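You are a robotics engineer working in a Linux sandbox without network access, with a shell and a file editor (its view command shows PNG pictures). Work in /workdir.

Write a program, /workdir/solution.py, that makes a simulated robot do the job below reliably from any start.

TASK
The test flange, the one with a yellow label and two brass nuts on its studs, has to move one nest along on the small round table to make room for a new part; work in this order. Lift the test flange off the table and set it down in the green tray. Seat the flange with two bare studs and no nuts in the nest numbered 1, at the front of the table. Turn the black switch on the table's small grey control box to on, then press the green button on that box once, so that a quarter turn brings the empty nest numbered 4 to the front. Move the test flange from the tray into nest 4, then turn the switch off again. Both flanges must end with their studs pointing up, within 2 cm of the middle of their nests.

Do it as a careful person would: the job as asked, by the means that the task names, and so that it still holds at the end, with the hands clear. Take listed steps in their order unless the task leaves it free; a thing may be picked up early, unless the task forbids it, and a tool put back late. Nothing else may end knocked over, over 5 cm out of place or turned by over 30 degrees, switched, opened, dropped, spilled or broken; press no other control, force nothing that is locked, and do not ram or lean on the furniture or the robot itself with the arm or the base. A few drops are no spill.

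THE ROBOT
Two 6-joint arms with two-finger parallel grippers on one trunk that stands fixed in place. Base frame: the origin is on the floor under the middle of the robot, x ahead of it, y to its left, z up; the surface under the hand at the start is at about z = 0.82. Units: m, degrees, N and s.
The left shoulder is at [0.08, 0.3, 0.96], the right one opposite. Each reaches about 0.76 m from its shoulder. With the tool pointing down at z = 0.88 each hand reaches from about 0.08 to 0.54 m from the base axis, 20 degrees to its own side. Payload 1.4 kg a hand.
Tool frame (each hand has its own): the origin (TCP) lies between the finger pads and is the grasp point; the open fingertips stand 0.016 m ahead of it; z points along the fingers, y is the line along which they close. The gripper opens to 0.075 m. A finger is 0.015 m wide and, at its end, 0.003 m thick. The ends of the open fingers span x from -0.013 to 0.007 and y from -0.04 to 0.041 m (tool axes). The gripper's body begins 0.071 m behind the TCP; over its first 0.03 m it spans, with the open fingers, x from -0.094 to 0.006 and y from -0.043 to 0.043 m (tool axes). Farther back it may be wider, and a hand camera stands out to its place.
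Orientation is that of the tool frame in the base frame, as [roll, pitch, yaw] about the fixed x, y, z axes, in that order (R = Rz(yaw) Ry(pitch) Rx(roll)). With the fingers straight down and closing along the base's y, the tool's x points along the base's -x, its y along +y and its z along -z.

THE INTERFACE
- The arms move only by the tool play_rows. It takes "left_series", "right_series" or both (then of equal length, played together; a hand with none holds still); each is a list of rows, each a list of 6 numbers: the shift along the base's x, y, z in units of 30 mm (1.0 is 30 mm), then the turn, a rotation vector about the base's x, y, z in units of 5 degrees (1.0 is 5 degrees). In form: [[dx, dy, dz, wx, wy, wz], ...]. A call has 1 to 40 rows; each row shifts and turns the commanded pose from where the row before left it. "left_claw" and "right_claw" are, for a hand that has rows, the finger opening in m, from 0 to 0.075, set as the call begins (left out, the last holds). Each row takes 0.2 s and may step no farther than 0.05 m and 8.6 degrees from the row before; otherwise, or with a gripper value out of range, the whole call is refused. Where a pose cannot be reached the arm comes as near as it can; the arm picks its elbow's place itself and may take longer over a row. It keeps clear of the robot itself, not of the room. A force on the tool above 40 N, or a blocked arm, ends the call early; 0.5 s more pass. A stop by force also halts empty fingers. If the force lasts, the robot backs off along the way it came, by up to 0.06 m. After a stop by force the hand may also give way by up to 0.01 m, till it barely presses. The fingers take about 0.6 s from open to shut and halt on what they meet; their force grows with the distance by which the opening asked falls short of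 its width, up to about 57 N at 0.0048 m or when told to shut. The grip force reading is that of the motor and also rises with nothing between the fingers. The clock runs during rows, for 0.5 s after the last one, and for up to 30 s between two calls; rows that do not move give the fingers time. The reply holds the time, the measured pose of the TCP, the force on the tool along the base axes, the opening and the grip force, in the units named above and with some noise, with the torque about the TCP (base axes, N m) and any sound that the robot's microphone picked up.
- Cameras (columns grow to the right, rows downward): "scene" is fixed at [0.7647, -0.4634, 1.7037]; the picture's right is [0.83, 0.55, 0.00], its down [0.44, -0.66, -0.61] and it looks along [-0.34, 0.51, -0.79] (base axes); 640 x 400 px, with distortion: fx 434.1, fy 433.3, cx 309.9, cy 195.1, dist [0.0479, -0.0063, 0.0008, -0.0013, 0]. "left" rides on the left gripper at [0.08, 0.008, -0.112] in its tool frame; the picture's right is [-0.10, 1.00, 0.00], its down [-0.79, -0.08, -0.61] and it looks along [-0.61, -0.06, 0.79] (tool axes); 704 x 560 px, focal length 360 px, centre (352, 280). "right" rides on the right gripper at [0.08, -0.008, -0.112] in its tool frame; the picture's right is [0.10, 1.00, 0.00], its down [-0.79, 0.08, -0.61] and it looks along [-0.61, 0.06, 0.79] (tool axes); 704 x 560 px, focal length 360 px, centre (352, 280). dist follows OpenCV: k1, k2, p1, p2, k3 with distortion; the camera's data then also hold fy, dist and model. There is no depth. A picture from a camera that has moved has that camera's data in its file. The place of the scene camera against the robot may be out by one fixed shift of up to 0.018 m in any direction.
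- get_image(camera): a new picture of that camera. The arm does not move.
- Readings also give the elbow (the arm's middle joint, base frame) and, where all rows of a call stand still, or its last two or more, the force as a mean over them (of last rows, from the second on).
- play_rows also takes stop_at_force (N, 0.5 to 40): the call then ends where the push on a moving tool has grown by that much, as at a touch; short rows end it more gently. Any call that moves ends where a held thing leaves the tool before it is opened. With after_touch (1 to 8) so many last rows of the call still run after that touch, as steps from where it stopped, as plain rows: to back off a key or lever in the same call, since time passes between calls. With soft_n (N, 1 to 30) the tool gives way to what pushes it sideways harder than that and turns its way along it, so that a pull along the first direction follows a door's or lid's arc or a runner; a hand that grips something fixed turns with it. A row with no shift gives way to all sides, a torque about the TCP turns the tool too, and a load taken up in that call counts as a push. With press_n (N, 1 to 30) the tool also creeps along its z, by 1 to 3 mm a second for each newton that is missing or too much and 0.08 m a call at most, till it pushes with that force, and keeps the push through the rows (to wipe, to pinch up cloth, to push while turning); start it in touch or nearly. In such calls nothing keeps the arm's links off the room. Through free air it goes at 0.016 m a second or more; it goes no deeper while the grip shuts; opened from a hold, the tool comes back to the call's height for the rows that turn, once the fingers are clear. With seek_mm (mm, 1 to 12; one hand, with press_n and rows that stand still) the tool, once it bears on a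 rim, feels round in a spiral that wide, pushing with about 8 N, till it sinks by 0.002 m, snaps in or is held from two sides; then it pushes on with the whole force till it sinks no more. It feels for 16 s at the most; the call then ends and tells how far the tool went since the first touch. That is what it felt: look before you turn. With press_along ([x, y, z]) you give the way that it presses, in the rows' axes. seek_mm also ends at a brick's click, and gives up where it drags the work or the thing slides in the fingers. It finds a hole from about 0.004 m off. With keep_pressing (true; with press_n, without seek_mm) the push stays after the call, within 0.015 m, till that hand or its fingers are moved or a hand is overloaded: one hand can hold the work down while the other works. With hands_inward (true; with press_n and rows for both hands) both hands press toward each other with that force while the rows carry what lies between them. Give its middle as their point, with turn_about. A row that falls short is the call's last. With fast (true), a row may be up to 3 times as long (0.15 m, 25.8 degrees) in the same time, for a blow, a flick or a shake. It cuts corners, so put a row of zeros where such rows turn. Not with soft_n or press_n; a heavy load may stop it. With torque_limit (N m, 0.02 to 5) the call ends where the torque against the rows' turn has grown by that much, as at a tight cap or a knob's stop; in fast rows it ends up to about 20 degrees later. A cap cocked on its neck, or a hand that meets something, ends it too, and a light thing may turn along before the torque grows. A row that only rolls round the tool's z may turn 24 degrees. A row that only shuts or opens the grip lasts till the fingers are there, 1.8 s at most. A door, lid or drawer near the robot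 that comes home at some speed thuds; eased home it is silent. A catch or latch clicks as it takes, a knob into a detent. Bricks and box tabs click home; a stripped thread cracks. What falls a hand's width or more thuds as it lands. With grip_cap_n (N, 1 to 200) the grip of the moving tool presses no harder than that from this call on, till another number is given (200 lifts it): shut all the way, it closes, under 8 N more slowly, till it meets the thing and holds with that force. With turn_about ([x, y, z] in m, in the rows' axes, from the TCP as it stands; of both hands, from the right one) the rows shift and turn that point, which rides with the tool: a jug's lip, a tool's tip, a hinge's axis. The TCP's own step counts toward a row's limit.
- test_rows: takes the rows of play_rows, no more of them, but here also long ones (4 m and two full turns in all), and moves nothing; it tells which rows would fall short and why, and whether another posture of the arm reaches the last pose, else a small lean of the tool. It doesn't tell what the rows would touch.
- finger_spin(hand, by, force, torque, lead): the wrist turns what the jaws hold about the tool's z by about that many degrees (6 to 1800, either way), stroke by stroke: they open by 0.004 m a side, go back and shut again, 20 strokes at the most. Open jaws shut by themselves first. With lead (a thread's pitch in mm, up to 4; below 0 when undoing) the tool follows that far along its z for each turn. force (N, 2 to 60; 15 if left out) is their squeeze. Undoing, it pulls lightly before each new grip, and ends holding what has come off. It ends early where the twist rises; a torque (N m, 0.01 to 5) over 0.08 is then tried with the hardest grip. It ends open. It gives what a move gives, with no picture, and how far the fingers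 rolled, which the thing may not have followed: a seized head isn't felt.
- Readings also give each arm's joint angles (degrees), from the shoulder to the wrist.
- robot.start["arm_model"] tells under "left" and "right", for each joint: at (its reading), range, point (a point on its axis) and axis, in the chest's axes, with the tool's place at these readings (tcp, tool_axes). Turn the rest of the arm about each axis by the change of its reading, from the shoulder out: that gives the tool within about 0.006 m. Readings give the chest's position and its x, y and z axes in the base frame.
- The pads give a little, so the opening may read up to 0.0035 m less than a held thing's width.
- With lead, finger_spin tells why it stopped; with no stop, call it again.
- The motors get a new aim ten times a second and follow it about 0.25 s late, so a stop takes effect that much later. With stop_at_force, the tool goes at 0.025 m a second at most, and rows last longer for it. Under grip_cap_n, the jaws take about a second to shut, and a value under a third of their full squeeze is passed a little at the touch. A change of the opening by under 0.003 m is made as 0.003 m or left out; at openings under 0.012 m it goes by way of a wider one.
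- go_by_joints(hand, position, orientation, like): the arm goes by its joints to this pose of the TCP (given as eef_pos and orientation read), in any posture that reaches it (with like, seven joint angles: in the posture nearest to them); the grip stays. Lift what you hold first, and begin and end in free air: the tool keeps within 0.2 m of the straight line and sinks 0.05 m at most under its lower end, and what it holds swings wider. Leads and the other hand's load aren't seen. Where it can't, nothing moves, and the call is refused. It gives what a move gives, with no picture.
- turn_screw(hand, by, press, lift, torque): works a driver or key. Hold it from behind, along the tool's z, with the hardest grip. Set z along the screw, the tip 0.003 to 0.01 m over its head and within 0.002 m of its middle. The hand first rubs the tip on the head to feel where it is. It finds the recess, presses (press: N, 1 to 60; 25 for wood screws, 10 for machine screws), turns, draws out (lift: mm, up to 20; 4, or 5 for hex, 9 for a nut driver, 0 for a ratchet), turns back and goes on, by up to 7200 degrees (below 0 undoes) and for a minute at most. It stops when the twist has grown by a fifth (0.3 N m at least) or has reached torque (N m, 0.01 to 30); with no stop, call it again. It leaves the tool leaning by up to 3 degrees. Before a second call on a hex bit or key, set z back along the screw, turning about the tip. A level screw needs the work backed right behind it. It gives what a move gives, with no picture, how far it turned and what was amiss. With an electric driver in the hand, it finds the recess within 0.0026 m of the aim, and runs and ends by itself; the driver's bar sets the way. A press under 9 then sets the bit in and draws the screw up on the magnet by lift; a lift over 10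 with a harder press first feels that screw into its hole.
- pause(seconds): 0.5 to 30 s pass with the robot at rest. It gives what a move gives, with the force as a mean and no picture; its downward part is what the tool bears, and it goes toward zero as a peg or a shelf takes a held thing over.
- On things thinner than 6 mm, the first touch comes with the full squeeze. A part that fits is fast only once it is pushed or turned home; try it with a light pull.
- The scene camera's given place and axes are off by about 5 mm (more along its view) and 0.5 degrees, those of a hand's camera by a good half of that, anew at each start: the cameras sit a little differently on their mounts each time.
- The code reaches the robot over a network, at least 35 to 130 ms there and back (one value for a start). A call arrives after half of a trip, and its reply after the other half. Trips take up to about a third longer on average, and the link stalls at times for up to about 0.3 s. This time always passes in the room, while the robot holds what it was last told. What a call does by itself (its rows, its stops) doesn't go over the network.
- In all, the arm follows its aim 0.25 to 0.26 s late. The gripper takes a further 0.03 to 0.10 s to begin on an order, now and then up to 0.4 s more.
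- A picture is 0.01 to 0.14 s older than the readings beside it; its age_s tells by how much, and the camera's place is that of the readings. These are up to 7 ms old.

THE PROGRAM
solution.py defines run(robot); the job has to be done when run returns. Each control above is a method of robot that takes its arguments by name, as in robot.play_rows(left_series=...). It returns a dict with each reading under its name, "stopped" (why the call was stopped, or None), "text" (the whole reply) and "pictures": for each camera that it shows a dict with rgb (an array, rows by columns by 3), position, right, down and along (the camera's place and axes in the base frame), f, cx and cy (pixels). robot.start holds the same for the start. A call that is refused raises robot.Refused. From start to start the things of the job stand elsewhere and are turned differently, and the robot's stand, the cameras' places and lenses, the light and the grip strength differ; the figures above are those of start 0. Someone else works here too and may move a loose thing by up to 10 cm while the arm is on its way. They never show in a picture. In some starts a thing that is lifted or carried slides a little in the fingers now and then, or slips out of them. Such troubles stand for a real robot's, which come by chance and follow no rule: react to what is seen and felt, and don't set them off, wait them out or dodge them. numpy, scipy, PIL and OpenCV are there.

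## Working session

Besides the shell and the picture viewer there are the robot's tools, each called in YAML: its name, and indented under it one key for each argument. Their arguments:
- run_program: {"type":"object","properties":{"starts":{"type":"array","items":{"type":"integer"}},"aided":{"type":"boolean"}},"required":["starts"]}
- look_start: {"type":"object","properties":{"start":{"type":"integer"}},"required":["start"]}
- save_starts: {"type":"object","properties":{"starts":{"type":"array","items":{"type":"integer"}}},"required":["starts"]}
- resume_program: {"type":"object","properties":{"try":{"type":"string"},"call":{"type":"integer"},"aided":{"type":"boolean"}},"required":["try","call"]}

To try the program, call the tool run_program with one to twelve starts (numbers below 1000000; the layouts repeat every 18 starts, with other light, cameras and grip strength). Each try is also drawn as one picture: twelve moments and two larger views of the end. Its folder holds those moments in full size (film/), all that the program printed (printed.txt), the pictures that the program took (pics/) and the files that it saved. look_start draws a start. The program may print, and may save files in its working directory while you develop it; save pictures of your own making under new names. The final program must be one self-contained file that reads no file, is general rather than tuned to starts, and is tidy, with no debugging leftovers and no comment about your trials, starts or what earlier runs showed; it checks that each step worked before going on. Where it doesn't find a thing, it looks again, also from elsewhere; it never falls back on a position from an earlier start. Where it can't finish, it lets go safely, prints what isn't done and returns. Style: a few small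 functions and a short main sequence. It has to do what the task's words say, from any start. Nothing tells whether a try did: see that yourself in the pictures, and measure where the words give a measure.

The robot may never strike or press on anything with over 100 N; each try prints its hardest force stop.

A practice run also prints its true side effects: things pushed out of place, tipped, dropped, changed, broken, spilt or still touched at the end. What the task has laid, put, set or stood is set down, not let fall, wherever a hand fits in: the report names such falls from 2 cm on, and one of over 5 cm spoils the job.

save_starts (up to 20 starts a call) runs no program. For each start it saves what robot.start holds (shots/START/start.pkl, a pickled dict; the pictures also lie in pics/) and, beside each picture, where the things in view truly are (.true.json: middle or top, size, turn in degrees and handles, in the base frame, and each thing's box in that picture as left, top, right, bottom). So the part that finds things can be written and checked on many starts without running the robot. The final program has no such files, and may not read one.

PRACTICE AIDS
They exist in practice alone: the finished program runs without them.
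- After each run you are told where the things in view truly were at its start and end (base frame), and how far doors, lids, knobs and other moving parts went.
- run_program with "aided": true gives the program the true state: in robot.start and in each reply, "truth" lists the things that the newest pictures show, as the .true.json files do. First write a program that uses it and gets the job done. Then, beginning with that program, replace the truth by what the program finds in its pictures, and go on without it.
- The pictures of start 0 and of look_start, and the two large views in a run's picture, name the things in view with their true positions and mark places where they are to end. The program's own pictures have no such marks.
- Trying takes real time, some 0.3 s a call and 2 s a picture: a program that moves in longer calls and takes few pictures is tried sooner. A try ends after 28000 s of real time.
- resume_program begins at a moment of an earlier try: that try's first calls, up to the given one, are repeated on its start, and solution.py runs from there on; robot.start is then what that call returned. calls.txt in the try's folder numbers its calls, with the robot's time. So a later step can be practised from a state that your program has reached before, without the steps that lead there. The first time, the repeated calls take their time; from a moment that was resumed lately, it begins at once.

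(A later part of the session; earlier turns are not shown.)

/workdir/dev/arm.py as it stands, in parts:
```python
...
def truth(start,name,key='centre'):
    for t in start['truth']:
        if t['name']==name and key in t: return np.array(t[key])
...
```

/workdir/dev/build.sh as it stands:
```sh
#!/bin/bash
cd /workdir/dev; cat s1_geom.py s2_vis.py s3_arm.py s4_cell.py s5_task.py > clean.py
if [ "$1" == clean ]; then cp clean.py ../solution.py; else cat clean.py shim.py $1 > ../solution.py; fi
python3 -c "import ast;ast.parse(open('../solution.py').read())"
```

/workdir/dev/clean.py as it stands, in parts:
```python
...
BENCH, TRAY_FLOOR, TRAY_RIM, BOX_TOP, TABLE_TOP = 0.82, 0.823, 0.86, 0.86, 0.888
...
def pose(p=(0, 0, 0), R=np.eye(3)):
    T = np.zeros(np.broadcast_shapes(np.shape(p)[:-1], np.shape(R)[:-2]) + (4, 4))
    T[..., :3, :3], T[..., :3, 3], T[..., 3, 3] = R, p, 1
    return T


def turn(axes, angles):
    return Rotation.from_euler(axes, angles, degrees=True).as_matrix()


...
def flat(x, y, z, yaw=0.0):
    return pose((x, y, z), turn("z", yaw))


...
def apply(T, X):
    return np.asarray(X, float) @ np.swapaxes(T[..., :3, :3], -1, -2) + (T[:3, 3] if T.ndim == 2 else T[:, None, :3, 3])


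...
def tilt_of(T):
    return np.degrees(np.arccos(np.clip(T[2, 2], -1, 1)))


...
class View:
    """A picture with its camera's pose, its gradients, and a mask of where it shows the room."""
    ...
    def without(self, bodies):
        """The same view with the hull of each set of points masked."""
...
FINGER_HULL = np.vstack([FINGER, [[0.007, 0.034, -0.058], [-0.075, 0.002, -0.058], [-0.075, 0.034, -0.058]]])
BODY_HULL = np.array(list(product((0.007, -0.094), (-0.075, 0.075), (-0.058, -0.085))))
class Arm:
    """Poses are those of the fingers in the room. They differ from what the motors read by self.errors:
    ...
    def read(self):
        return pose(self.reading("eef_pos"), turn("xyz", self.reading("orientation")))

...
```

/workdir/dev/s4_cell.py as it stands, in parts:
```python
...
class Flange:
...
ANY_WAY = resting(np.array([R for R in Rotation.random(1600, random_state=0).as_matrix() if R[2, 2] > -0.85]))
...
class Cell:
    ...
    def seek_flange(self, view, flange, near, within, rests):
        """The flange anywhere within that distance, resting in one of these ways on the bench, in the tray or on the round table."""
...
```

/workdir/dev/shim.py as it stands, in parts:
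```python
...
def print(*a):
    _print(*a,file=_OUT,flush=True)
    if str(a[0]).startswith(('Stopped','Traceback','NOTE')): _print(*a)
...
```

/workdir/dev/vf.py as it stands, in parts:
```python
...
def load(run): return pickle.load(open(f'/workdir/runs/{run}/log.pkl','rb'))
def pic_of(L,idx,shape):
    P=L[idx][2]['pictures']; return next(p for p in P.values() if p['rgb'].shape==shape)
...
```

```bash
cd /workdir/dev; ./build.sh clean; cat > g1.py <<'E'
exec(open('/workdir/dev/vf.py').read().split("if __name__")[0])
from multiprocessing import Pool
cv2.setNumThreads(1)
def cell_from(run,upto=10**9):
    L,F=load(run); cell=Cell.__new__(Cell); cell.test, cell.bare = Flange("test flange", True, 2.3, 0.0165), Flange("bare flange", False, 2.1, 0.0125)
    fit=[f for f in F if f[0]=='fit' and f[1]<=upto]
    cell.table=[f for f in fit if f[2]=='table_model' and abs(f[6][0]-.012)<1e-6][0][5]
    cell.tray=[f for f in fit if f[2]=='tray_model' and f[7][0][1]>.4][-1][7][0][0]; cell.box=[f for f in fit if f[2]=='box_model'][0][7][0][0]
    for fl,nm in((cell.test,'studded test flange'),(cell.bare,'bare studded flange')):
        o=[t for l in L[:upto+1] if isinstance(l[2],dict) for t in l[2].get('truth',[]) if t['name']==nm][-1]
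        fl.truth=o; fl.pose=flat(*o['centre'],o['yaw'])@pose(R=turn('x',o['tilt']))@pose((0,0,-.017))
    return cell,L,F
def raw_view(L,F,i):
    f=[f for f in F if f[0]=='fit' and f[1]==i][0]; p=pic_of(L,i,f[8])
    if f[8][0]<=400: return View(p,f[3])
    hand=L[i][1]['camera']; op=[l[2][hand+'_opening'] for l in L[:i+1] if isinstance(l[2],dict) and hand+'_opening' in l[2]][-1]
    class R0: start=L[0][2]
    a=Arm(R0,hand,dict(L[0][2])); finger=FINGER_HULL+[0,op/2,0]
    v=View(p,a.lens).without([finger,finger*[1,-1,1],BODY_HULL]); v.T=f[3]; return v
def job(i):
    cell,L,F=cell_from('013_start57',i); v=raw_view(L,F,i); t=time.time(); near=flat(.568,.07,BENCH)@flat(.02,-.03,0)
    fs=cell.seek_flange(v,cell.test,near,0.08,ANY_WAY)
    return f"{i} {time.time()-t:.0f}s "+' | '.join(f"{f.support:.2f} {f.shown:.2f} tilt {tilt_of(f.pose):.0f} off {norm(apply(f.pose,[0,0,.017])-cell.test.truth['centre'])*1000:.0f}" for f in fs[:3])
if __name__=='__main__':
    for s in Pool().map(job,[29,32,35,38,40,43,46,49,52],1): print(s)
E
time python3 g1.py
```

```text
29 36s 0.21 0.96 tilt 30 off 4 | 0.19 1.00 tilt 141 off 57
32 36s 0.39 0.96 tilt 34 off 7 | 0.40 0.94 tilt 42 off 7 | 0.39 0.94 tilt 42 off 7
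35 35s 0.44 0.96 tilt 31 off 5 | 0.43 0.96 tilt 36 off 5 | 0.42 0.96 tilt 31 off 5
38 35s 0.44 0.96 tilt 32 off 5 | 0.33 0.97 tilt 71 off 10 | 0.31 0.96 tilt 37 off 6
40 33s 0.33 1.00 tilt 63 off 98 | 0.30 1.00 tilt 84 off 115 | 0.27 1.00 tilt 79 off 115
43 36s 0.41 0.95 tilt 34 off 15 | 0.38 0.95 tilt 32 off 10 | 0.38 0.93 tilt 41 off 3
46 38s 0.46 0.90 tilt 34 off 13 | 0.42 0.91 tilt 31 off 10
49 38s 
52 37s 
real	2m59.893s
user	5m20.881s
sys	0m1.742s
```

```bash
cd /workdir/dev; ./build.sh
```

```text
(no output)
```

run_program:
  starts: [58,59,60,61,62,63,64,65,66,67,68,69]

```text
start 58: the program ran to its end; ended at 228 s after 132 calls; force stops 0; side effects: none; picture: runs/014_start58/film.png
truly, at the start (base frame, m): studded test flange middle [0.611, -0.009, 0.905], turned -90.0 degrees; green tray top [0.443, 0.335, 0.823], turned 9.0 degrees; bare studded flange middle [0.421, -0.114, 0.837], turned -90.0 degrees; round table nest one top [0.637, 0.025, 0.888], turned -90.0 degrees; round table power switch middle [0.581, -0.198, 0.872], turned to 0.0 degrees (shut 0.0, open 90.0); round table index button middle [0.581, -0.259, 0.865], slid to -0.0 (shut 0.0, open 0.004); round table nest four top [0.765, 0.153, 0.888], turned 180.0 degrees; green tray middle [0.443, 0.335, 0.84], turned 9.0 degrees; stud middle [0.661, -0.375, 0.84], turned -87.0 degrees; stud middle [0.649, -0.389, 0.841], turned 88.0 degrees; steel cup middle [0.66, -0.38, 0.845], turned -90.0 degrees; brass nut middle [0.611, -0.055, 0.898], turned -90.0 degrees; brass nut middle [0.611, 0.037, 0.898], turned -90.0 degrees; stud middle [0.705, -0.466, 0.827], turned 120.0 degrees; stud middle [0.691, -0.528, 0.827], turned -25.0 degrees; scale power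 button middle [0.786, -0.372, 0.861], slid to -0.0 (shut 0.0, open 0.004)
truly, at the end (base frame, m): studded test flange middle [0.633, 0.025, 0.905], turned -91.0 degrees; green tray top [0.443, 0.335, 0.823], turned 9.0 degrees; bare studded flange middle [0.767, -0.104, 0.905], turned 0.0 degrees; round table nest one top [0.764, -0.103, 0.888], turned 0.0 degrees; round table power switch middle [0.581, -0.198, 0.872], turned to 0.3 degrees (shut 0.0, open 90.0); round table index button middle [0.581, -0.259, 0.865], slid to -0.0 (shut 0.0, open 0.004); round table nest four top [0.637, 0.026, 0.888], turned -90.0 degrees; green tray middle [0.443, 0.335, 0.84], turned 9.0 degrees; stud middle [0.649, -0.389, 0.841], turned 88.0 degrees; stud middle [0.661, -0.375, 0.84], turned -87.0 degrees; steel cup middle [0.66, -0.38, 0.845], turned -90.0 degrees; brass nut middle [0.634, 0.071, 0.898], turned -91.0 degrees; stud middle [0.705, -0.466, 0.827], turned 120.0 degrees; brass nut middle [0.633, -0.021, 0.898], turned -91.0 degrees
truly, parts that move: round table power switch turns from 0 (shut) to 90 (open) degrees: 0 at the start, 0 to 89.7 on the way, 0.3 at the end; round table index button slides from 0 (shut) to 4 (open) mm: -0 at the start, -0 to 4 on the way, -0 at the end; scale power button slides from 0 (shut) to 4 (open) mm: -0 at the start, -0 to -0 on the way, -0 at the end; small round table turns from 0 (shut) to 360 (open) degrees: -0 at the start, -0 to 89.7 on the way, 89.7 at the end; scale tare button slides from 0 (shut) to 4 (open) mm: -0 at the start, -0 to -0 on the way, -0 at the end

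start 59: the program ran to its end; ended at 217 s after 124 calls; force stops 0; side effects: none; picture: runs/014_start59/film.png
truly, at the start (base frame, m): studded test flange middle [0.684, 0.023, 0.905], turned -90.0 degrees; green tray top [0.451, 0.16, 0.823], turned -94.0 degrees; bare studded flange middle [0.493, -0.066, 0.837], turned -90.0 degrees; round table nest one top [0.687, 0.025, 0.888], turned -90.0 degrees; round table power switch middle [0.631, -0.198, 0.872], turned to 0.0 degrees (shut 0.0, open 90.0); round table index button middle [0.631, -0.259, 0.865], slid to -0.0 (shut 0.0, open 0.004); round table nest four top [0.815, 0.153, 0.888], turned -180.0 degrees; green tray middle [0.451, 0.16, 0.84], turned -94.0 degrees; stud middle [0.699, -0.389, 0.841], turned 88.0 degrees; stud middle [0.711, -0.375, 0.84], turned -87.0 degrees; steel cup middle [0.71, -0.38, 0.845], turned -90.0 degrees; brass nut middle [0.684, 0.069, 0.898], turned -90.0 degrees; brass nut middle [0.685, -0.023, 0.898], turned -90.0 degrees; stud middle [0.755, -0.466, 0.827], turned 120.0 degrees; stud middle [0.741, -0.528, 0.827], turned -25.0 degrees; scale power button middle [0.836, -0.372, 0.861], slid to -0.0 (shut 0.0, open 0.004)
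truly, at the end (base frame, m): studded test flange middle [0.689, 0.025, 0.905], turned -91.0 degrees; green tray top [0.451, 0.16, 0.823], turned -94.0 degrees; bare studded flange middle [0.816, -0.104, 0.905], turned 2.0 degrees; round table nest one top [0.814, -0.103, 0.888], turned 0.0 degrees; round table power switch middle [0.631, -0.198, 0.872], turned to -0.0 degrees (shut 0.0, open 90.0); round table index button middle [0.631, -0.259, 0.865], slid to -0.0 (shut 0.0, open 0.004); round table nest four top [0.687, 0.026, 0.888], turned -90.0 degrees; green tray middle [0.451, 0.16, 0.84], turned -94.0 degrees; stud middle [0.699, -0.389, 0.841], turned 88.0 degrees; stud middle [0.711, -0.375, 0.84], turned -87.0 degrees; steel cup middle [0.71, -0.38, 0.845], turned -90.0 degrees
truly, parts that move: round table power switch turns from 0 (shut) to 90 (open) degrees: 0 at the start, 0 to 90 on the way, -0 at the end; round table index button slides from 0 (shut) to 4 (open) mm: -0 at the start, -0 to 4 on the way, -0 at the end; scale power button slides from 0 (shut) to 4 (open) mm: -0 at the start, -0 to -0 on the way, -0 at the end; small round table turns from 0 (shut) to 360 (open) degrees: 0 at the start, 0 to 89.7 on the way, 89.7 at the end; scale tare button slides from 0 (shut) to 4 (open) mm: -0 at the start, -0 to -0 on the way, -0 at the end

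start 60: the program ran to its end; ended at 310 s after 163 calls; force stops 0; side effects: none; picture: runs/014_start60/film.png
truly, at the start (base frame, m): studded test flange middle [0.637, 0.028, 0.905], turned -90.0 degrees; green tray top [0.468, 0.335, 0.823], turned -72.0 degrees; bare studded flange middle [0.427, -0.115, 0.837], turned -90.0 degrees; round table nest one top [0.637, 0.025, 0.888], turned -90.0 degrees; round table power switch middle [0.581, -0.198, 0.872], turned to 0.0 degrees (shut 0.0, open 90.0); round table index button middle [0.581, -0.259, 0.865], slid to -0.0 (shut 0.0, open 0.004); round table nest four top [0.765, 0.153, 0.888], turned 180.0 degrees; green tray middle [0.468, 0.335, 0.84], turned -72.0 degrees; stud middle [0.638, -0.38, 0.831], turned 175.0 degrees; stud middle [0.653, -0.38, 0.831], turned -5.0 degrees; stud middle [0.661, -0.375, 0.84], turned -87.0 degrees; stud middle [0.649, -0.389, 0.841], turned 88.0 degrees; steel cup middle [0.66, -0.38, 0.845], turned -90.0 degrees; stud middle [0.667, -0.38, 0.831], turned 175.0 degrees; brass nut middle [0.637, 0.074, 0.898], turned -90.0 degrees; stud middle [0.705, -0.466, 0.827], turned 120.0 degrees
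truly, at the end (base frame, m): studded test flange middle [0.635, 0.025, 0.905], turned -91.0 degrees; green tray top [0.468, 0.335, 0.823], turned -72.0 degrees; bare studded flange middle [0.766, -0.103, 0.905], turned 2.0 degrees; round table nest one top [0.764, -0.103, 0.888], turned 0.0 degrees; round table power switch middle [0.581, -0.198, 0.872], turned to 0.3 degrees (shut 0.0, open 90.0); round table index button middle [0.581, -0.259, 0.865], slid to -0.0 (shut 0.0, open 0.004); round table nest four top [0.637, 0.026, 0.888], turned -90.0 degrees; green tray middle [0.468, 0.335, 0.84], turned -72.0 degrees; stud middle [0.638, -0.38, 0.831], turned 175.0 degrees; stud middle [0.649, -0.389, 0.841], turned 88.0 degrees; stud middle [0.661, -0.375, 0.84], turned -87.0 degrees; stud middle [0.653, -0.38, 0.831], turned -5.0 degrees; steel cup middle [0.66, -0.38, 0.845], turned -90.0 degrees; stud middle [0.667, -0.38, 0.831], turned 175.0 degrees; brass nut middle [0.636, 0.071, 0.898], turned -91.0 degrees; stud middle [0.705, -0.466, 0.827], turned 120.0 degrees
truly, parts that move: round table power switch turns from 0 (shut) to 90 (open) degrees: 0 at the start, 0 to 89.7 on the way, 0.3 at the end; round table index button slides from 0 (shut) to 4 (open) mm: -0 at the start, -0 to 4 on the way, -0 at the end; small round table turns from 0 (shut) to 360 (open) degrees: -0 at the start, -0 to 89.7 on the way, 89.7 at the end; scale power button slides from 0 (shut) to 4 (open) mm: -0 at the start, -0 to -0 on the way, -0 at the end
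NOTE #40 t=70 move<lift<pick_up stopped in row 10 (right hand): the held thing left the tool; the comm
NOTE put_right #48 bare [ 345.4 -229.   848.6] yaw -93.7 tilt 138.1
NOTE   -> #73 [416.7 -71.7 821.9] yaw 148.8 tilt 1.0

start 61: the program ran to its end; ended at 207 s after 122 calls; force stops 0; side effects: none; picture: runs/014_start61/film.png
truly, at the start (base frame, m): studded test flange middle [0.586, 0.03, 0.905], turned -90.0 degrees; green tray top [0.32, 0.16, 0.823], turned 110.0 degrees; bare studded flange middle [0.419, -0.074, 0.837], turned -90.0 degrees; round table nest one top [0.587, 0.025, 0.888], turned -90.0 degrees; round table power switch middle [0.531, -0.198, 0.872], turned to 0.0 degrees (shut 0.0, open 90.0); round table index button middle [0.531, -0.259, 0.865], slid to -0.0 (shut 0.0, open 0.004); round table nest four top [0.715, 0.153, 0.888], turned 180.0 degrees; green tray middle [0.32, 0.16, 0.84], turned 110.0 degrees; steel cup middle [0.61, -0.38, 0.845], turned -90.0 degrees; brass nut middle [0.586, 0.076, 0.898], turned -90.0 degrees; stud middle [0.641, -0.528, 0.827], turned -25.0 degrees; brass nut middle [0.586, -0.016, 0.898], turned -90.0 degrees; stud middle [0.69, -0.518, 0.827], turned -170.0 degrees; rusty flange middle [0.758, 0.328, 0.827], turned -93.0 degrees; steel flange middle [0.715, -0.1, 0.891], turned 0.0 degrees; steel flange middle [0.757, 0.45, 0.827], turned -86.0 degrees
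truly, at the end (base frame, m): studded test flange middle [0.585, 0.026, 0.905], turned -92.0 degrees; green tray top [0.32, 0.16, 0.823], turned 110.0 degrees; bare studded flange middle [0.717, -0.106, 0.905], turned 3.0 degrees; round table nest one top [0.714, -0.103, 0.888], turned 0.0 degrees; round table power switch middle [0.531, -0.198, 0.872], turned to -0.0 degrees (shut 0.0, open 90.0); round table index button middle [0.531, -0.259, 0.865], slid to -0.0 (shut 0.0, open 0.004); round table nest four top [0.587, 0.026, 0.888], turned -90.0 degrees; green tray middle [0.32, 0.16, 0.84], turned 110.0 degrees; stud middle [0.599, -0.389, 0.841], turned 88.0 degrees; stud middle [0.611, -0.375, 0.84], turned -87.0 degrees; steel cup middle [0.61, -0.38, 0.845], turned -90.0 degrees; brass nut middle [0.586, 0.072, 0.898], turned -92.0 degrees; stud middle [0.655, -0.466, 0.827], turned 120.0 degrees; stud middle [0.641, -0.528, 0.827], turned -25.0 degrees; brass nut middle [0.584, -0.02, 0.898], turned -92.0 degrees; scale power button middle [0.736, -0.372, 0.861], slid to -0.0 (shut 0.0, open 0.004)
truly, parts that move: round table power switch turns from 0 (shut) to 90 (open) degrees: 0 at the start, 0 to 89.8 on the way, -0 at the end; round table index button slides from 0 (shut) to 4 (open) mm: -0 at the start, -0 to 4 on the way, -0 at the end; small round table turns from 0 (shut) to 360 (open) degrees: -0 at the start, -0 to 89.7 on the way, 89.7 at the end; scale tare button slides from 0 (shut) to 4 (open) mm: -0 at the start, -0 to -0 on the way, -0 at the end; scale power button slides from 0 (shut) to 4 (open) mm: -0 at the start, -0 to -0 on the way, -0 at the end; scale pan slides from 0 (shut) to 8 (open) mm: -0 at the start, -0 to -0 on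 the way, -0 at the end

start 62: the program ran to its end; ended at 213 s after 128 calls; force stops 0; side effects: none; picture: runs/014_start62/film.png
truly, at the start (base frame, m): studded test flange middle [0.615, -0.012, 0.905], turned -90.0 degrees; green tray top [0.419, 0.26, 0.823], turned 8.0 degrees; bare studded flange middle [0.365, -0.09, 0.837], turned -90.0 degrees; round table nest one top [0.587, 0.025, 0.888], turned -90.0 degrees; round table power switch middle [0.531, -0.198, 0.872], turned to 0.0 degrees (shut 0.0, open 90.0); round table index button middle [0.531, -0.259, 0.865], slid to -0.0 (shut 0.0, open 0.004); round table nest four top [0.715, 0.153, 0.888], turned 180.0 degrees; green tray middle [0.419, 0.26, 0.84], turned 8.0 degrees; steel cup middle [0.61, -0.38, 0.845], turned -90.0 degrees; brass nut middle [0.615, -0.058, 0.898], turned -90.0 degrees; stud middle [0.641, -0.528, 0.827], turned -25.0 degrees; brass nut middle [0.615, 0.034, 0.898], turned -90.0 degrees; rusty flange middle [0.758, 0.328, 0.827], turned -93.0 degrees; stud middle [0.69, -0.518, 0.827], turned -170.0 degrees; steel flange middle [0.715, -0.1, 0.891], turned 0.0 degrees; steel flange middle [0.757, 0.45, 0.827], turned -86.0 degrees
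truly, at the end (base frame, m): studded test flange middle [0.587, 0.027, 0.905], turned -92.0 degrees; green tray top [0.419, 0.26, 0.823], turned 8.0 degrees; bare studded flange middle [0.718, -0.106, 0.905], turned 4.0 degrees; round table nest one top [0.714, -0.103, 0.888], turned 0.0 degrees; round table power switch middle [0.531, -0.198, 0.872], turned to -0.0 degrees (shut 0.0, open 90.0); round table index button middle [0.531, -0.259, 0.865], slid to -0.0 (shut 0.0, open 0.004); round table nest four top [0.587, 0.026, 0.888], turned -90.0 degrees; green tray middle [0.419, 0.26, 0.84], turned 8.0 degrees; stud middle [0.599, -0.389, 0.841], turned 88.0 degrees; stud middle [0.611, -0.375, 0.84], turned -87.0 degrees; steel cup middle [0.61, -0.38, 0.845], turned -90.0 degrees; brass nut middle [0.588, 0.073, 0.898], turned -92.0 degrees; stud middle [0.655, -0.466, 0.827], turned 120.0 degrees; stud middle [0.641, -0.528, 0.827], turned -25.0 degrees; brass nut middle [0.585, -0.019, 0.898], turned -92.0 degrees; scale power button middle [0.736, -0.372, 0.861], slid to -0.0 (shut 0.0, open 0.004)
truly, parts that move: round table power switch turns from 0 (shut) to 90 (open) degrees: 0 at the start, 0 to 90 on the way, -0 at the end; round table index button slides from 0 (shut) to 4 (open) mm: -0 at the start, -0 to 4 on the way, -0 at the end; scale pan slides from 0 (shut) to 8 (open) mm: -0 at the start, -0 to -0 on the way, -0 at the end; small round table turns from 0 (shut) to 360 (open) degrees: -0 at the start, -0 to 89.7 on the way, 89.7 at the end; scale power button slides from 0 (shut) to 4 (open) mm: -0 at the start, -0 to -0 on the way, -0 at the end; scale tare button slides from 0 (shut) to 4 (open) mm: -0 at the start, -0 to -0 on the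 way, -0 at the end

start 63: the program ran to its end; ended at 226 s after 126 calls; force stops 0; side effects: none; picture: runs/014_start63/film.png
truly, at the start (base frame, m): studded test flange middle [0.688, 0.024, 0.905], turned -90.0 degrees; green tray top [0.405, 0.199, 0.823], turned 140.0 degrees; bare studded flange middle [0.517, -0.118, 0.837], turned -90.0 degrees; round table nest one top [0.687, 0.025, 0.888], turned -90.0 degrees; round table power switch middle [0.631, -0.198, 0.872], turned to 0.0 degrees (shut 0.0, open 90.0); round table index button middle [0.631, -0.259, 0.865], slid to -0.0 (shut 0.0, open 0.004); round table nest four top [0.815, 0.153, 0.888], turned 180.0 degrees; green tray middle [0.405, 0.199, 0.84], turned 140.0 degrees; brass nut middle [0.688, 0.07, 0.898], turned -90.0 degrees; brass nut middle [0.688, -0.022, 0.898], turned -90.0 degrees; stud middle [0.741, -0.528, 0.827], turned -25.0 degrees; stud middle [0.79, -0.518, 0.827], turned -170.0 degrees
truly, at the end (base frame, m): studded test flange middle [0.688, 0.024, 0.905], turned -91.0 degrees; green tray top [0.405, 0.199, 0.823], turned 140.0 degrees; bare studded flange middle [0.815, -0.103, 0.905], turned 1.0 degrees; round table nest one top [0.814, -0.103, 0.888], turned 0.0 degrees; round table power switch middle [0.631, -0.198, 0.872], turned to -0.0 degrees (shut 0.0, open 90.0); round table index button middle [0.631, -0.259, 0.865], slid to -0.0 (shut 0.0, open 0.004); round table nest four top [0.687, 0.026, 0.888], turned -90.0 degrees; green tray middle [0.405, 0.199, 0.84], turned 140.0 degrees; steel cup middle [0.71, -0.38, 0.845], turned -90.0 degrees
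truly, parts that move: round table power switch turns from 0 (shut) to 90 (open) degrees: 0 at the start, 0 to 90 on the way, -0 at the end; round table index button slides from 0 (shut) to 4 (open) mm: -0 at the start, -0 to 4 on the way, -0 at the end; small round table turns from 0 (shut) to 360 (open) degrees: -0 at the start, -0 to 89.7 on the way, 89.7 at the end; scale power button slides from 0 (shut) to 4 (open) mm: -0 at the start, -0 to -0 on the way, -0 at the end; scale pan slides from 0 (shut) to 8 (open) mm: -0 at the start, -0 to -0 on the way, -0 at the end; scale tare button slides from 0 (shut) to 4 (open) mm: -0 at the start, -0 to -0 on the way, -0 at the end

start 64: the program ran to its end; ended at 209 s after 121 calls; force stops 0; side effects: none; picture: runs/014_start64/film.png
truly, at the start (base frame, m): studded test flange middle [0.637, 0.019, 0.905], turned -90.0 degrees; green tray top [0.403, 0.136, 0.823], turned 125.0 degrees; bare studded flange middle [0.445, -0.115, 0.837], turned -90.0 degrees; round table nest one top [0.637, 0.025, 0.888], turned -90.0 degrees; round table power switch middle [0.581, -0.198, 0.872], turned to 0.0 degrees (shut 0.0, open 90.0); round table index button middle [0.581, -0.259, 0.865], slid to -0.0 (shut 0.0, open 0.004); round table nest four top [0.765, 0.153, 0.888], turned -180.0 degrees; green tray middle [0.403, 0.136, 0.84], turned 125.0 degrees; brass nut middle [0.637, 0.065, 0.898], turned -90.0 degrees; brass nut middle [0.637, -0.027, 0.898], turned -90.0 degrees; stud middle [0.691, -0.528, 0.827], turned -25.0 degrees; stud middle [0.74, -0.518, 0.827], turned -170.0 degrees; rusty flange middle [0.808, 0.328, 0.827], turned -93.0 degrees; steel flange middle [0.765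, -0.1, 0.891], turned 0.0 degrees; stud middle [0.718, -0.579, 0.827], turned 65.0 degrees; steel flange middle [0.807, 0.45, 0.827], turned -86.0 degrees
truly, at the end (base frame, m): studded test flange middle [0.636, 0.026, 0.905], turned -91.0 degrees; green tray top [0.403, 0.136, 0.823], turned 124.0 degrees; bare studded flange middle [0.765, -0.103, 0.905], turned 2.0 degrees; round table nest one top [0.764, -0.103, 0.888], turned 0.0 degrees; round table power switch middle [0.581, -0.198, 0.872], turned to 0.6 degrees (shut 0.0, open 90.0); round table index button middle [0.581, -0.259, 0.865], slid to -0.0 (shut 0.0, open 0.004); round table nest four top [0.637, 0.026, 0.888], turned -90.0 degrees; green tray middle [0.403, 0.136, 0.84], turned 124.0 degrees; stud middle [0.649, -0.389, 0.841], turned 88.0 degrees; stud middle [0.661, -0.375, 0.84], turned -87.0 degrees; steel cup middle [0.66, -0.38, 0.845], turned -90.0 degrees; brass nut middle [0.636, 0.072, 0.898], turned -91.0 degrees; stud middle [0.705, -0.466, 0.827], turned 120.0 degrees; brass nut middle [0.635, -0.02, 0.898], turned -91.0 degrees
truly, parts that move: round table power switch turns from 0 (shut) to 90 (open) degrees: 0 at the start, 0 to 90 on the way, 0.6 at the end; round table index button slides from 0 (shut) to 4 (open) mm: -0 at the start, -0 to 4 on the way, -0 at the end; small round table turns from 0 (shut) to 360 (open) degrees: 0 at the start, 0 to 89.7 on the way, 89.7 at the end; scale power button slides from 0 (shut) to 4 (open) mm: -0 at the start, -0 to -0 on the way, -0 at the end; scale tare button slides from 0 (shut) to 4 (open) mm: -0 at the start, -0 to -0 on the way, -0 at the end; scale pan slides from 0 (shut) to 8 (open) mm: -0 at the start, -0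 to -0 on the way, -0 at the end

start 65: the program ran to its end; ended at 222 s after 130 calls; force stops 0; side effects: none; picture: runs/014_start65/film.png
truly, at the start (base frame, m): studded test flange middle [0.662, -0.059, 0.905], turned -90.0 degrees; green tray top [0.408, 0.196, 0.823], turned -54.0 degrees; bare studded flange middle [0.509, -0.115, 0.837], turned -90.0 degrees; round table nest one top [0.687, -0.025, 0.888], turned -90.0 degrees; round table power switch middle [0.631, -0.248, 0.872], turned to 0.0 degrees (shut 0.0, open 90.0); round table index button middle [0.631, -0.309, 0.865], slid to -0.0 (shut 0.0, open 0.004); round table nest four top [0.815, 0.103, 0.888], turned 180.0 degrees; green tray middle [0.408, 0.196, 0.84], turned -54.0 degrees; stud middle [0.688, -0.43, 0.831], turned 175.0 degrees; brass nut middle [0.662, -0.105, 0.898], turned -90.0 degrees; stud middle [0.711, -0.425, 0.84], turned -87.0 degrees; stud middle [0.703, -0.43, 0.831], turned -5.0 degrees; stud middle [0.699, -0.439, 0.841], turned 88.0 degrees; steel cup middle [0.71, -0.43, 0.845], turned -90.0 degrees; brass nut middle [0.662, -0.013, 0.898], turned -90.0 degrees; steel flange middle [0.815, -0.15, 0.891], turned 0.0 degrees
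truly, at the end (base frame, m): studded test flange middle [0.685, -0.025, 0.905], turned -93.0 degrees; green tray top [0.408, 0.196, 0.823], turned -54.0 degrees; bare studded flange middle [0.814, -0.151, 0.905], turned 1.0 degrees; round table nest one top [0.814, -0.153, 0.888], turned 0.0 degrees; round table power switch middle [0.631, -0.248, 0.872], turned to 0.4 degrees (shut 0.0, open 90.0); round table index button middle [0.631, -0.309, 0.865], slid to -0.0 (shut 0.0, open 0.004); round table nest four top [0.687, -0.024, 0.888], turned -90.0 degrees; green tray middle [0.408, 0.196, 0.84], turned -54.0 degrees; stud middle [0.688, -0.43, 0.831], turned 175.0 degrees; stud middle [0.699, -0.439, 0.841], turned 88.0 degrees; stud middle [0.711, -0.425, 0.84], turned -87.0 degrees; stud middle [0.703, -0.43, 0.831], turned -5.0 degrees; steel cup middle [0.71, -0.43, 0.845], turned -90.0 degrees
truly, parts that move: round table power switch turns from 0 (shut) to 90 (open) degrees: 0 at the start, 0 to 89.8 on the way, 0.4 at the end; round table index button slides from 0 (shut) to 4 (open) mm: -0 at the start, -0 to 4 on the way, -0 at the end; small round table turns from 0 (shut) to 360 (open) degrees: -0 at the start, -0 to 89.7 on the way, 89.7 at the end; scale power button slides from 0 (shut) to 4 (open) mm: -0 at the start, -0 to -0 on the way, -0 at the end

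start 66: the program ran to its end; ended at 295 s after 174 calls; force stops 0; side effects: none; picture: runs/014_start66/film.png
truly, at the start (base frame, m): studded test flange middle [0.685, 0.022, 0.905], turned -90.0 degrees; green tray top [0.426, 0.162, 0.823], turned -50.0 degrees; bare studded flange middle [0.468, -0.076, 0.837], turned -90.0 degrees; round table nest one top [0.687, 0.025, 0.888], turned -90.0 degrees; round table power switch middle [0.631, -0.198, 0.872], turned to 0.0 degrees (shut 0.0, open 90.0); round table index button middle [0.631, -0.259, 0.865], slid to -0.0 (shut 0.0, open 0.004); round table nest four top [0.815, 0.153, 0.888], turned -180.0 degrees; green tray middle [0.426, 0.162, 0.84], turned -50.0 degrees; stud middle [0.699, -0.389, 0.841], turned 88.0 degrees; stud middle [0.711, -0.375, 0.84], turned -87.0 degrees; steel cup middle [0.71, -0.38, 0.845], turned -90.0 degrees; stud middle [0.732, -0.38, 0.831], turned -5.0 degrees; brass nut middle [0.686, 0.068, 0.898], turned -90.0 degrees; stud middle [0.755, -0.466, 0.827], turned 120.0 degrees; brass nut middle [0.685, -0.024, 0.898], turned -90.0 degrees; stud middle [0.741, -0.528, 0.827], turned -25.0 degrees
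truly, at the end (base frame, m): studded test flange middle [0.688, 0.023, 0.905], turned -91.0 degrees; green tray top [0.426, 0.162, 0.823], turned -50.0 degrees; bare studded flange middle [0.814, -0.1, 0.905], turned 1.0 degrees; round table nest one top [0.814, -0.103, 0.888], turned 0.0 degrees; round table power switch middle [0.631, -0.198, 0.872], turned to -0.0 degrees (shut 0.0, open 90.0); round table index button middle [0.631, -0.259, 0.865], slid to -0.0 (shut 0.0, open 0.004); round table nest four top [0.687, 0.026, 0.888], turned -90.0 degrees; green tray middle [0.426, 0.162, 0.84], turned -50.0 degrees; stud middle [0.699, -0.389, 0.841], turned 88.0 degrees; stud middle [0.711, -0.375, 0.84], turned -87.0 degrees; steel cup middle [0.71, -0.38, 0.845], turned -90.0 degrees; stud middle [0.732, -0.38, 0.831], turned -5.0 degrees
truly, parts that move: round table power switch turns from 0 (shut) to 90 (open) degrees: 0 at the start, 0 to 90 on the way, -0 at the end; round table index button slides from 0 (shut) to 4 (open) mm: -0 at the start, -0 to 4 on the way, -0 at the end; scale power button slides from 0 (shut) to 4 (open) mm: -0 at the start, -0 to -0 on the way, -0 at the end; small round table turns from 0 (shut) to 360 (open) degrees: 0 at the start, 0 to 89.7 on the way, 89.7 at the end; scale tare button slides from 0 (shut) to 4 (open) mm: -0 at the start, -0 to -0 on the way, -0 at the end
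NOTE #19 t=41 move<travel<carry stopped in row 5 (left hand): the held thing left the tool; the comman

start 67: the program ran to its end; ended at 218 s after 128 calls; force stops 0; side effects: none; picture: runs/014_start67/film.png
truly, at the start (base frame, m): studded test flange middle [0.687, 0.032, 0.905], turned -90.0 degrees; green tray top [0.431, 0.334, 0.823], turned -64.0 degrees; bare studded flange middle [0.494, -0.105, 0.837], turned -90.0 degrees; round table nest one top [0.687, 0.025, 0.888], turned -90.0 degrees; round table power switch middle [0.631, -0.198, 0.872], turned to 0.0 degrees (shut 0.0, open 90.0); round table index button middle [0.631, -0.259, 0.865], slid to -0.0 (shut 0.0, open 0.004); round table nest four top [0.815, 0.153, 0.888], turned 180.0 degrees; green tray middle [0.431, 0.334, 0.84], turned -64.0 degrees; stud middle [0.688, -0.38, 0.831], turned 175.0 degrees; stud middle [0.703, -0.38, 0.831], turned -5.0 degrees; stud middle [0.699, -0.389, 0.841], turned 88.0 degrees; stud middle [0.711, -0.375, 0.84], turned -87.0 degrees; steel cup middle [0.71, -0.38, 0.845], turned -90.0 degrees; brass nut middle [0.687, 0.078, 0.898], turned -90.0 degrees; stud middle [0.755, -0.466, 0.827], turned 120.0 degrees; brass nut middle [0.687, -0.014, 0.898], turned -90.0 degrees
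truly, at the end (base frame, m): studded test flange middle [0.688, 0.027, 0.905], turned -90.0 degrees; green tray top [0.431, 0.334, 0.823], turned -64.0 degrees; bare studded flange middle [0.814, -0.104, 0.905], turned 2.0 degrees; round table nest one top [0.814, -0.103, 0.888], turned 0.0 degrees; round table power switch middle [0.631, -0.198, 0.872], turned to 0.2 degrees (shut 0.0, open 90.0); round table index button middle [0.631, -0.259, 0.865], slid to -0.0 (shut 0.0, open 0.004); round table nest four top [0.687, 0.026, 0.888], turned -90.0 degrees; green tray middle [0.431, 0.334, 0.84], turned -64.0 degrees; stud middle [0.688, -0.38, 0.831], turned 175.0 degrees; stud middle [0.699, -0.389, 0.841], turned 88.0 degrees; stud middle [0.711, -0.375, 0.84], turned -87.0 degrees; stud middle [0.703, -0.38, 0.831], turned -5.0 degrees; steel cup middle [0.71, -0.38, 0.845], turned -90.0 degrees
truly, parts that move: round table power switch turns from 0 (shut) to 90 (open) degrees: 0 at the start, 0 to 90 on the way, 0.2 at the end; round table index button slides from 0 (shut) to 4 (open) mm: -0 at the start, -0 to 4 on the way, -0 at the end; small round table turns from 0 (shut) to 360 (open) degrees: -0 at the start, -0 to 89.7 on the way, 89.7 at the end; scale power button slides from 0 (shut) to 4 (open) mm: -0 at the start, -0 to -0 on the way, -0 at the end

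start 68: the program ran to its end; ended at 233 s after 132 calls; force stops 0; side effects: none; picture: runs/014_start68/film.png
truly, at the start (base frame, m): studded test flange middle [0.723, 0.068, 0.905], turned -90.0 degrees; green tray top [0.425, 0.186, 0.823], turned -74.0 degrees; bare studded flange middle [0.497, -0.065, 0.837], turned -90.0 degrees; round table nest one top [0.687, 0.025, 0.888], turned -90.0 degrees; round table power switch middle [0.631, -0.198, 0.872], turned to 0.0 degrees (shut 0.0, open 90.0); round table index button middle [0.631, -0.259, 0.865], slid to -0.0 (shut 0.0, open 0.004); round table nest four top [0.815, 0.153, 0.888], turned 180.0 degrees; green tray middle [0.425, 0.186, 0.84], turned -74.0 degrees; brass nut middle [0.723, 0.114, 0.898], turned -90.0 degrees; stud middle [0.741, -0.528, 0.827], turned -25.0 degrees; brass nut middle [0.723, 0.022, 0.898], turned -90.0 degrees; stud middle [0.79, -0.518, 0.827], turned -170.0 degrees
truly, at the end (base frame, m): studded test flange middle [0.689, 0.025, 0.905], turned -91.0 degrees; green tray top [0.425, 0.186, 0.823], turned -74.0 degrees; bare studded flange middle [0.815, -0.103, 0.905], turned 2.0 degrees; round table nest one top [0.814, -0.103, 0.888], turned 0.0 degrees; round table power switch middle [0.631, -0.198, 0.872], turned to 0.2 degrees (shut 0.0, open 90.0); round table index button middle [0.631, -0.259, 0.865], slid to -0.0 (shut 0.0, open 0.004); round table nest four top [0.687, 0.026, 0.888], turned -90.0 degrees; green tray middle [0.425, 0.186, 0.84], turned -74.0 degrees; steel cup middle [0.71, -0.38, 0.845], turned -90.0 degrees; brass nut middle [0.69, 0.071, 0.898], turned -91.0 degrees
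truly, parts that move: round table power switch turns from 0 (shut) to 90 (open) degrees: 0 at the start, 0 to 90 on the way, 0.2 at the end; round table index button slides from 0 (shut) to 4 (open) mm: -0 at the start, -0 to 4 on the way, -0 at the end; small round table turns from 0 (shut) to 360 (open) degrees: -0 at the start, -0 to 89.7 on the way, 89.7 at the end; scale power button slides from 0 (shut) to 4 (open) mm: -0 at the start, -0 to -0 on the way, -0 at the end; scale pan slides from 0 (shut) to 8 (open) mm: -0 at the start, -0 to -0 on the way, -0 at the end; scale tare button slides from 0 (shut) to 4 (open) mm: -0 at the start, -0 to -0 on the way, -0 at the end

start 69: the program ran to its end; ended at 204 s after 129 calls; force stops 0; side effects: none; picture: runs/014_start69/film.png
truly, at the start (base frame, m): studded test flange middle [0.636, -0.028, 0.905], turned -90.0 degrees; green tray top [0.465, 0.075, 0.823], turned 176.0 degrees; bare studded flange middle [0.433, -0.122, 0.837], turned -90.0 degrees; round table nest one top [0.637, -0.025, 0.888], turned -90.0 degrees; round table power switch middle [0.581, -0.248, 0.872], turned to 0.0 degrees (shut 0.0, open 90.0); round table index button middle [0.581, -0.309, 0.865], slid to -0.0 (shut 0.0, open 0.004); round table nest four top [0.765, 0.103, 0.888], turned 180.0 degrees; green tray middle [0.465, 0.075, 0.84], turned 176.0 degrees; stud middle [0.638, -0.43, 0.831], turned 175.0 degrees; stud middle [0.661, -0.425, 0.84], turned -87.0 degrees; stud middle [0.653, -0.43, 0.831], turned -5.0 degrees; stud middle [0.649, -0.439, 0.841], turned 88.0 degrees; steel cup middle [0.66, -0.43, 0.845], turned -90.0 degrees; stud middle [0.667, -0.43, 0.831], turned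 175.0 degrees; brass nut middle [0.636, -0.074, 0.898], turned -90.0 degrees; brass nut middle [0.636, 0.018, 0.898], turned -90.0 degrees
truly, at the end (base frame, m): studded test flange middle [0.636, -0.025, 0.905], turned -95.0 degrees; green tray top [0.465, 0.075, 0.823], turned 177.0 degrees; bare studded flange middle [0.769, -0.155, 0.905], turned 1.0 degrees; round table nest one top [0.764, -0.153, 0.888], turned 0.0 degrees; round table power switch middle [0.581, -0.248, 0.872], turned to -0.0 degrees (shut 0.0, open 90.0); round table index button middle [0.581, -0.309, 0.865], slid to -0.0 (shut 0.0, open 0.004); round table nest four top [0.637, -0.024, 0.888], turned -90.0 degrees; green tray middle [0.465, 0.075, 0.84], turned 177.0 degrees; stud middle [0.638, -0.43, 0.831], turned 175.0 degrees; stud middle [0.649, -0.439, 0.841], turned 88.0 degrees; stud middle [0.661, -0.425, 0.84], turned -87.0 degrees; stud middle [0.653, -0.43, 0.831], turned -5.0 degrees; steel cup middle [0.66, -0.43, 0.845], turned -90.0 degrees; stud middle [0.667, -0.43, 0.831], turned 175.0 degrees; brass nut middle [0.632, -0.071, 0.898], turned -95.0 degrees; brass nut middle [0.64, 0.021, 0.898], turned -95.0 degrees
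truly, parts that move: round table power switch turns from 0 (shut) to 90 (open) degrees: 0 at the start, 0 to 90 on the way, -0 at the end; round table index button slides from 0 (shut) to 4 (open) mm: -0 at the start, -0 to 4 on the way, -0 at the end; small round table turns from 0 (shut) to 360 (open) degrees: -0 at the start, -0 to 89.7 on the way, 89.7 at the end; scale power button slides from 0 (shut) to 4 (open) mm: -0 at the start, -0 to -0 on the way, -0 at the end
```

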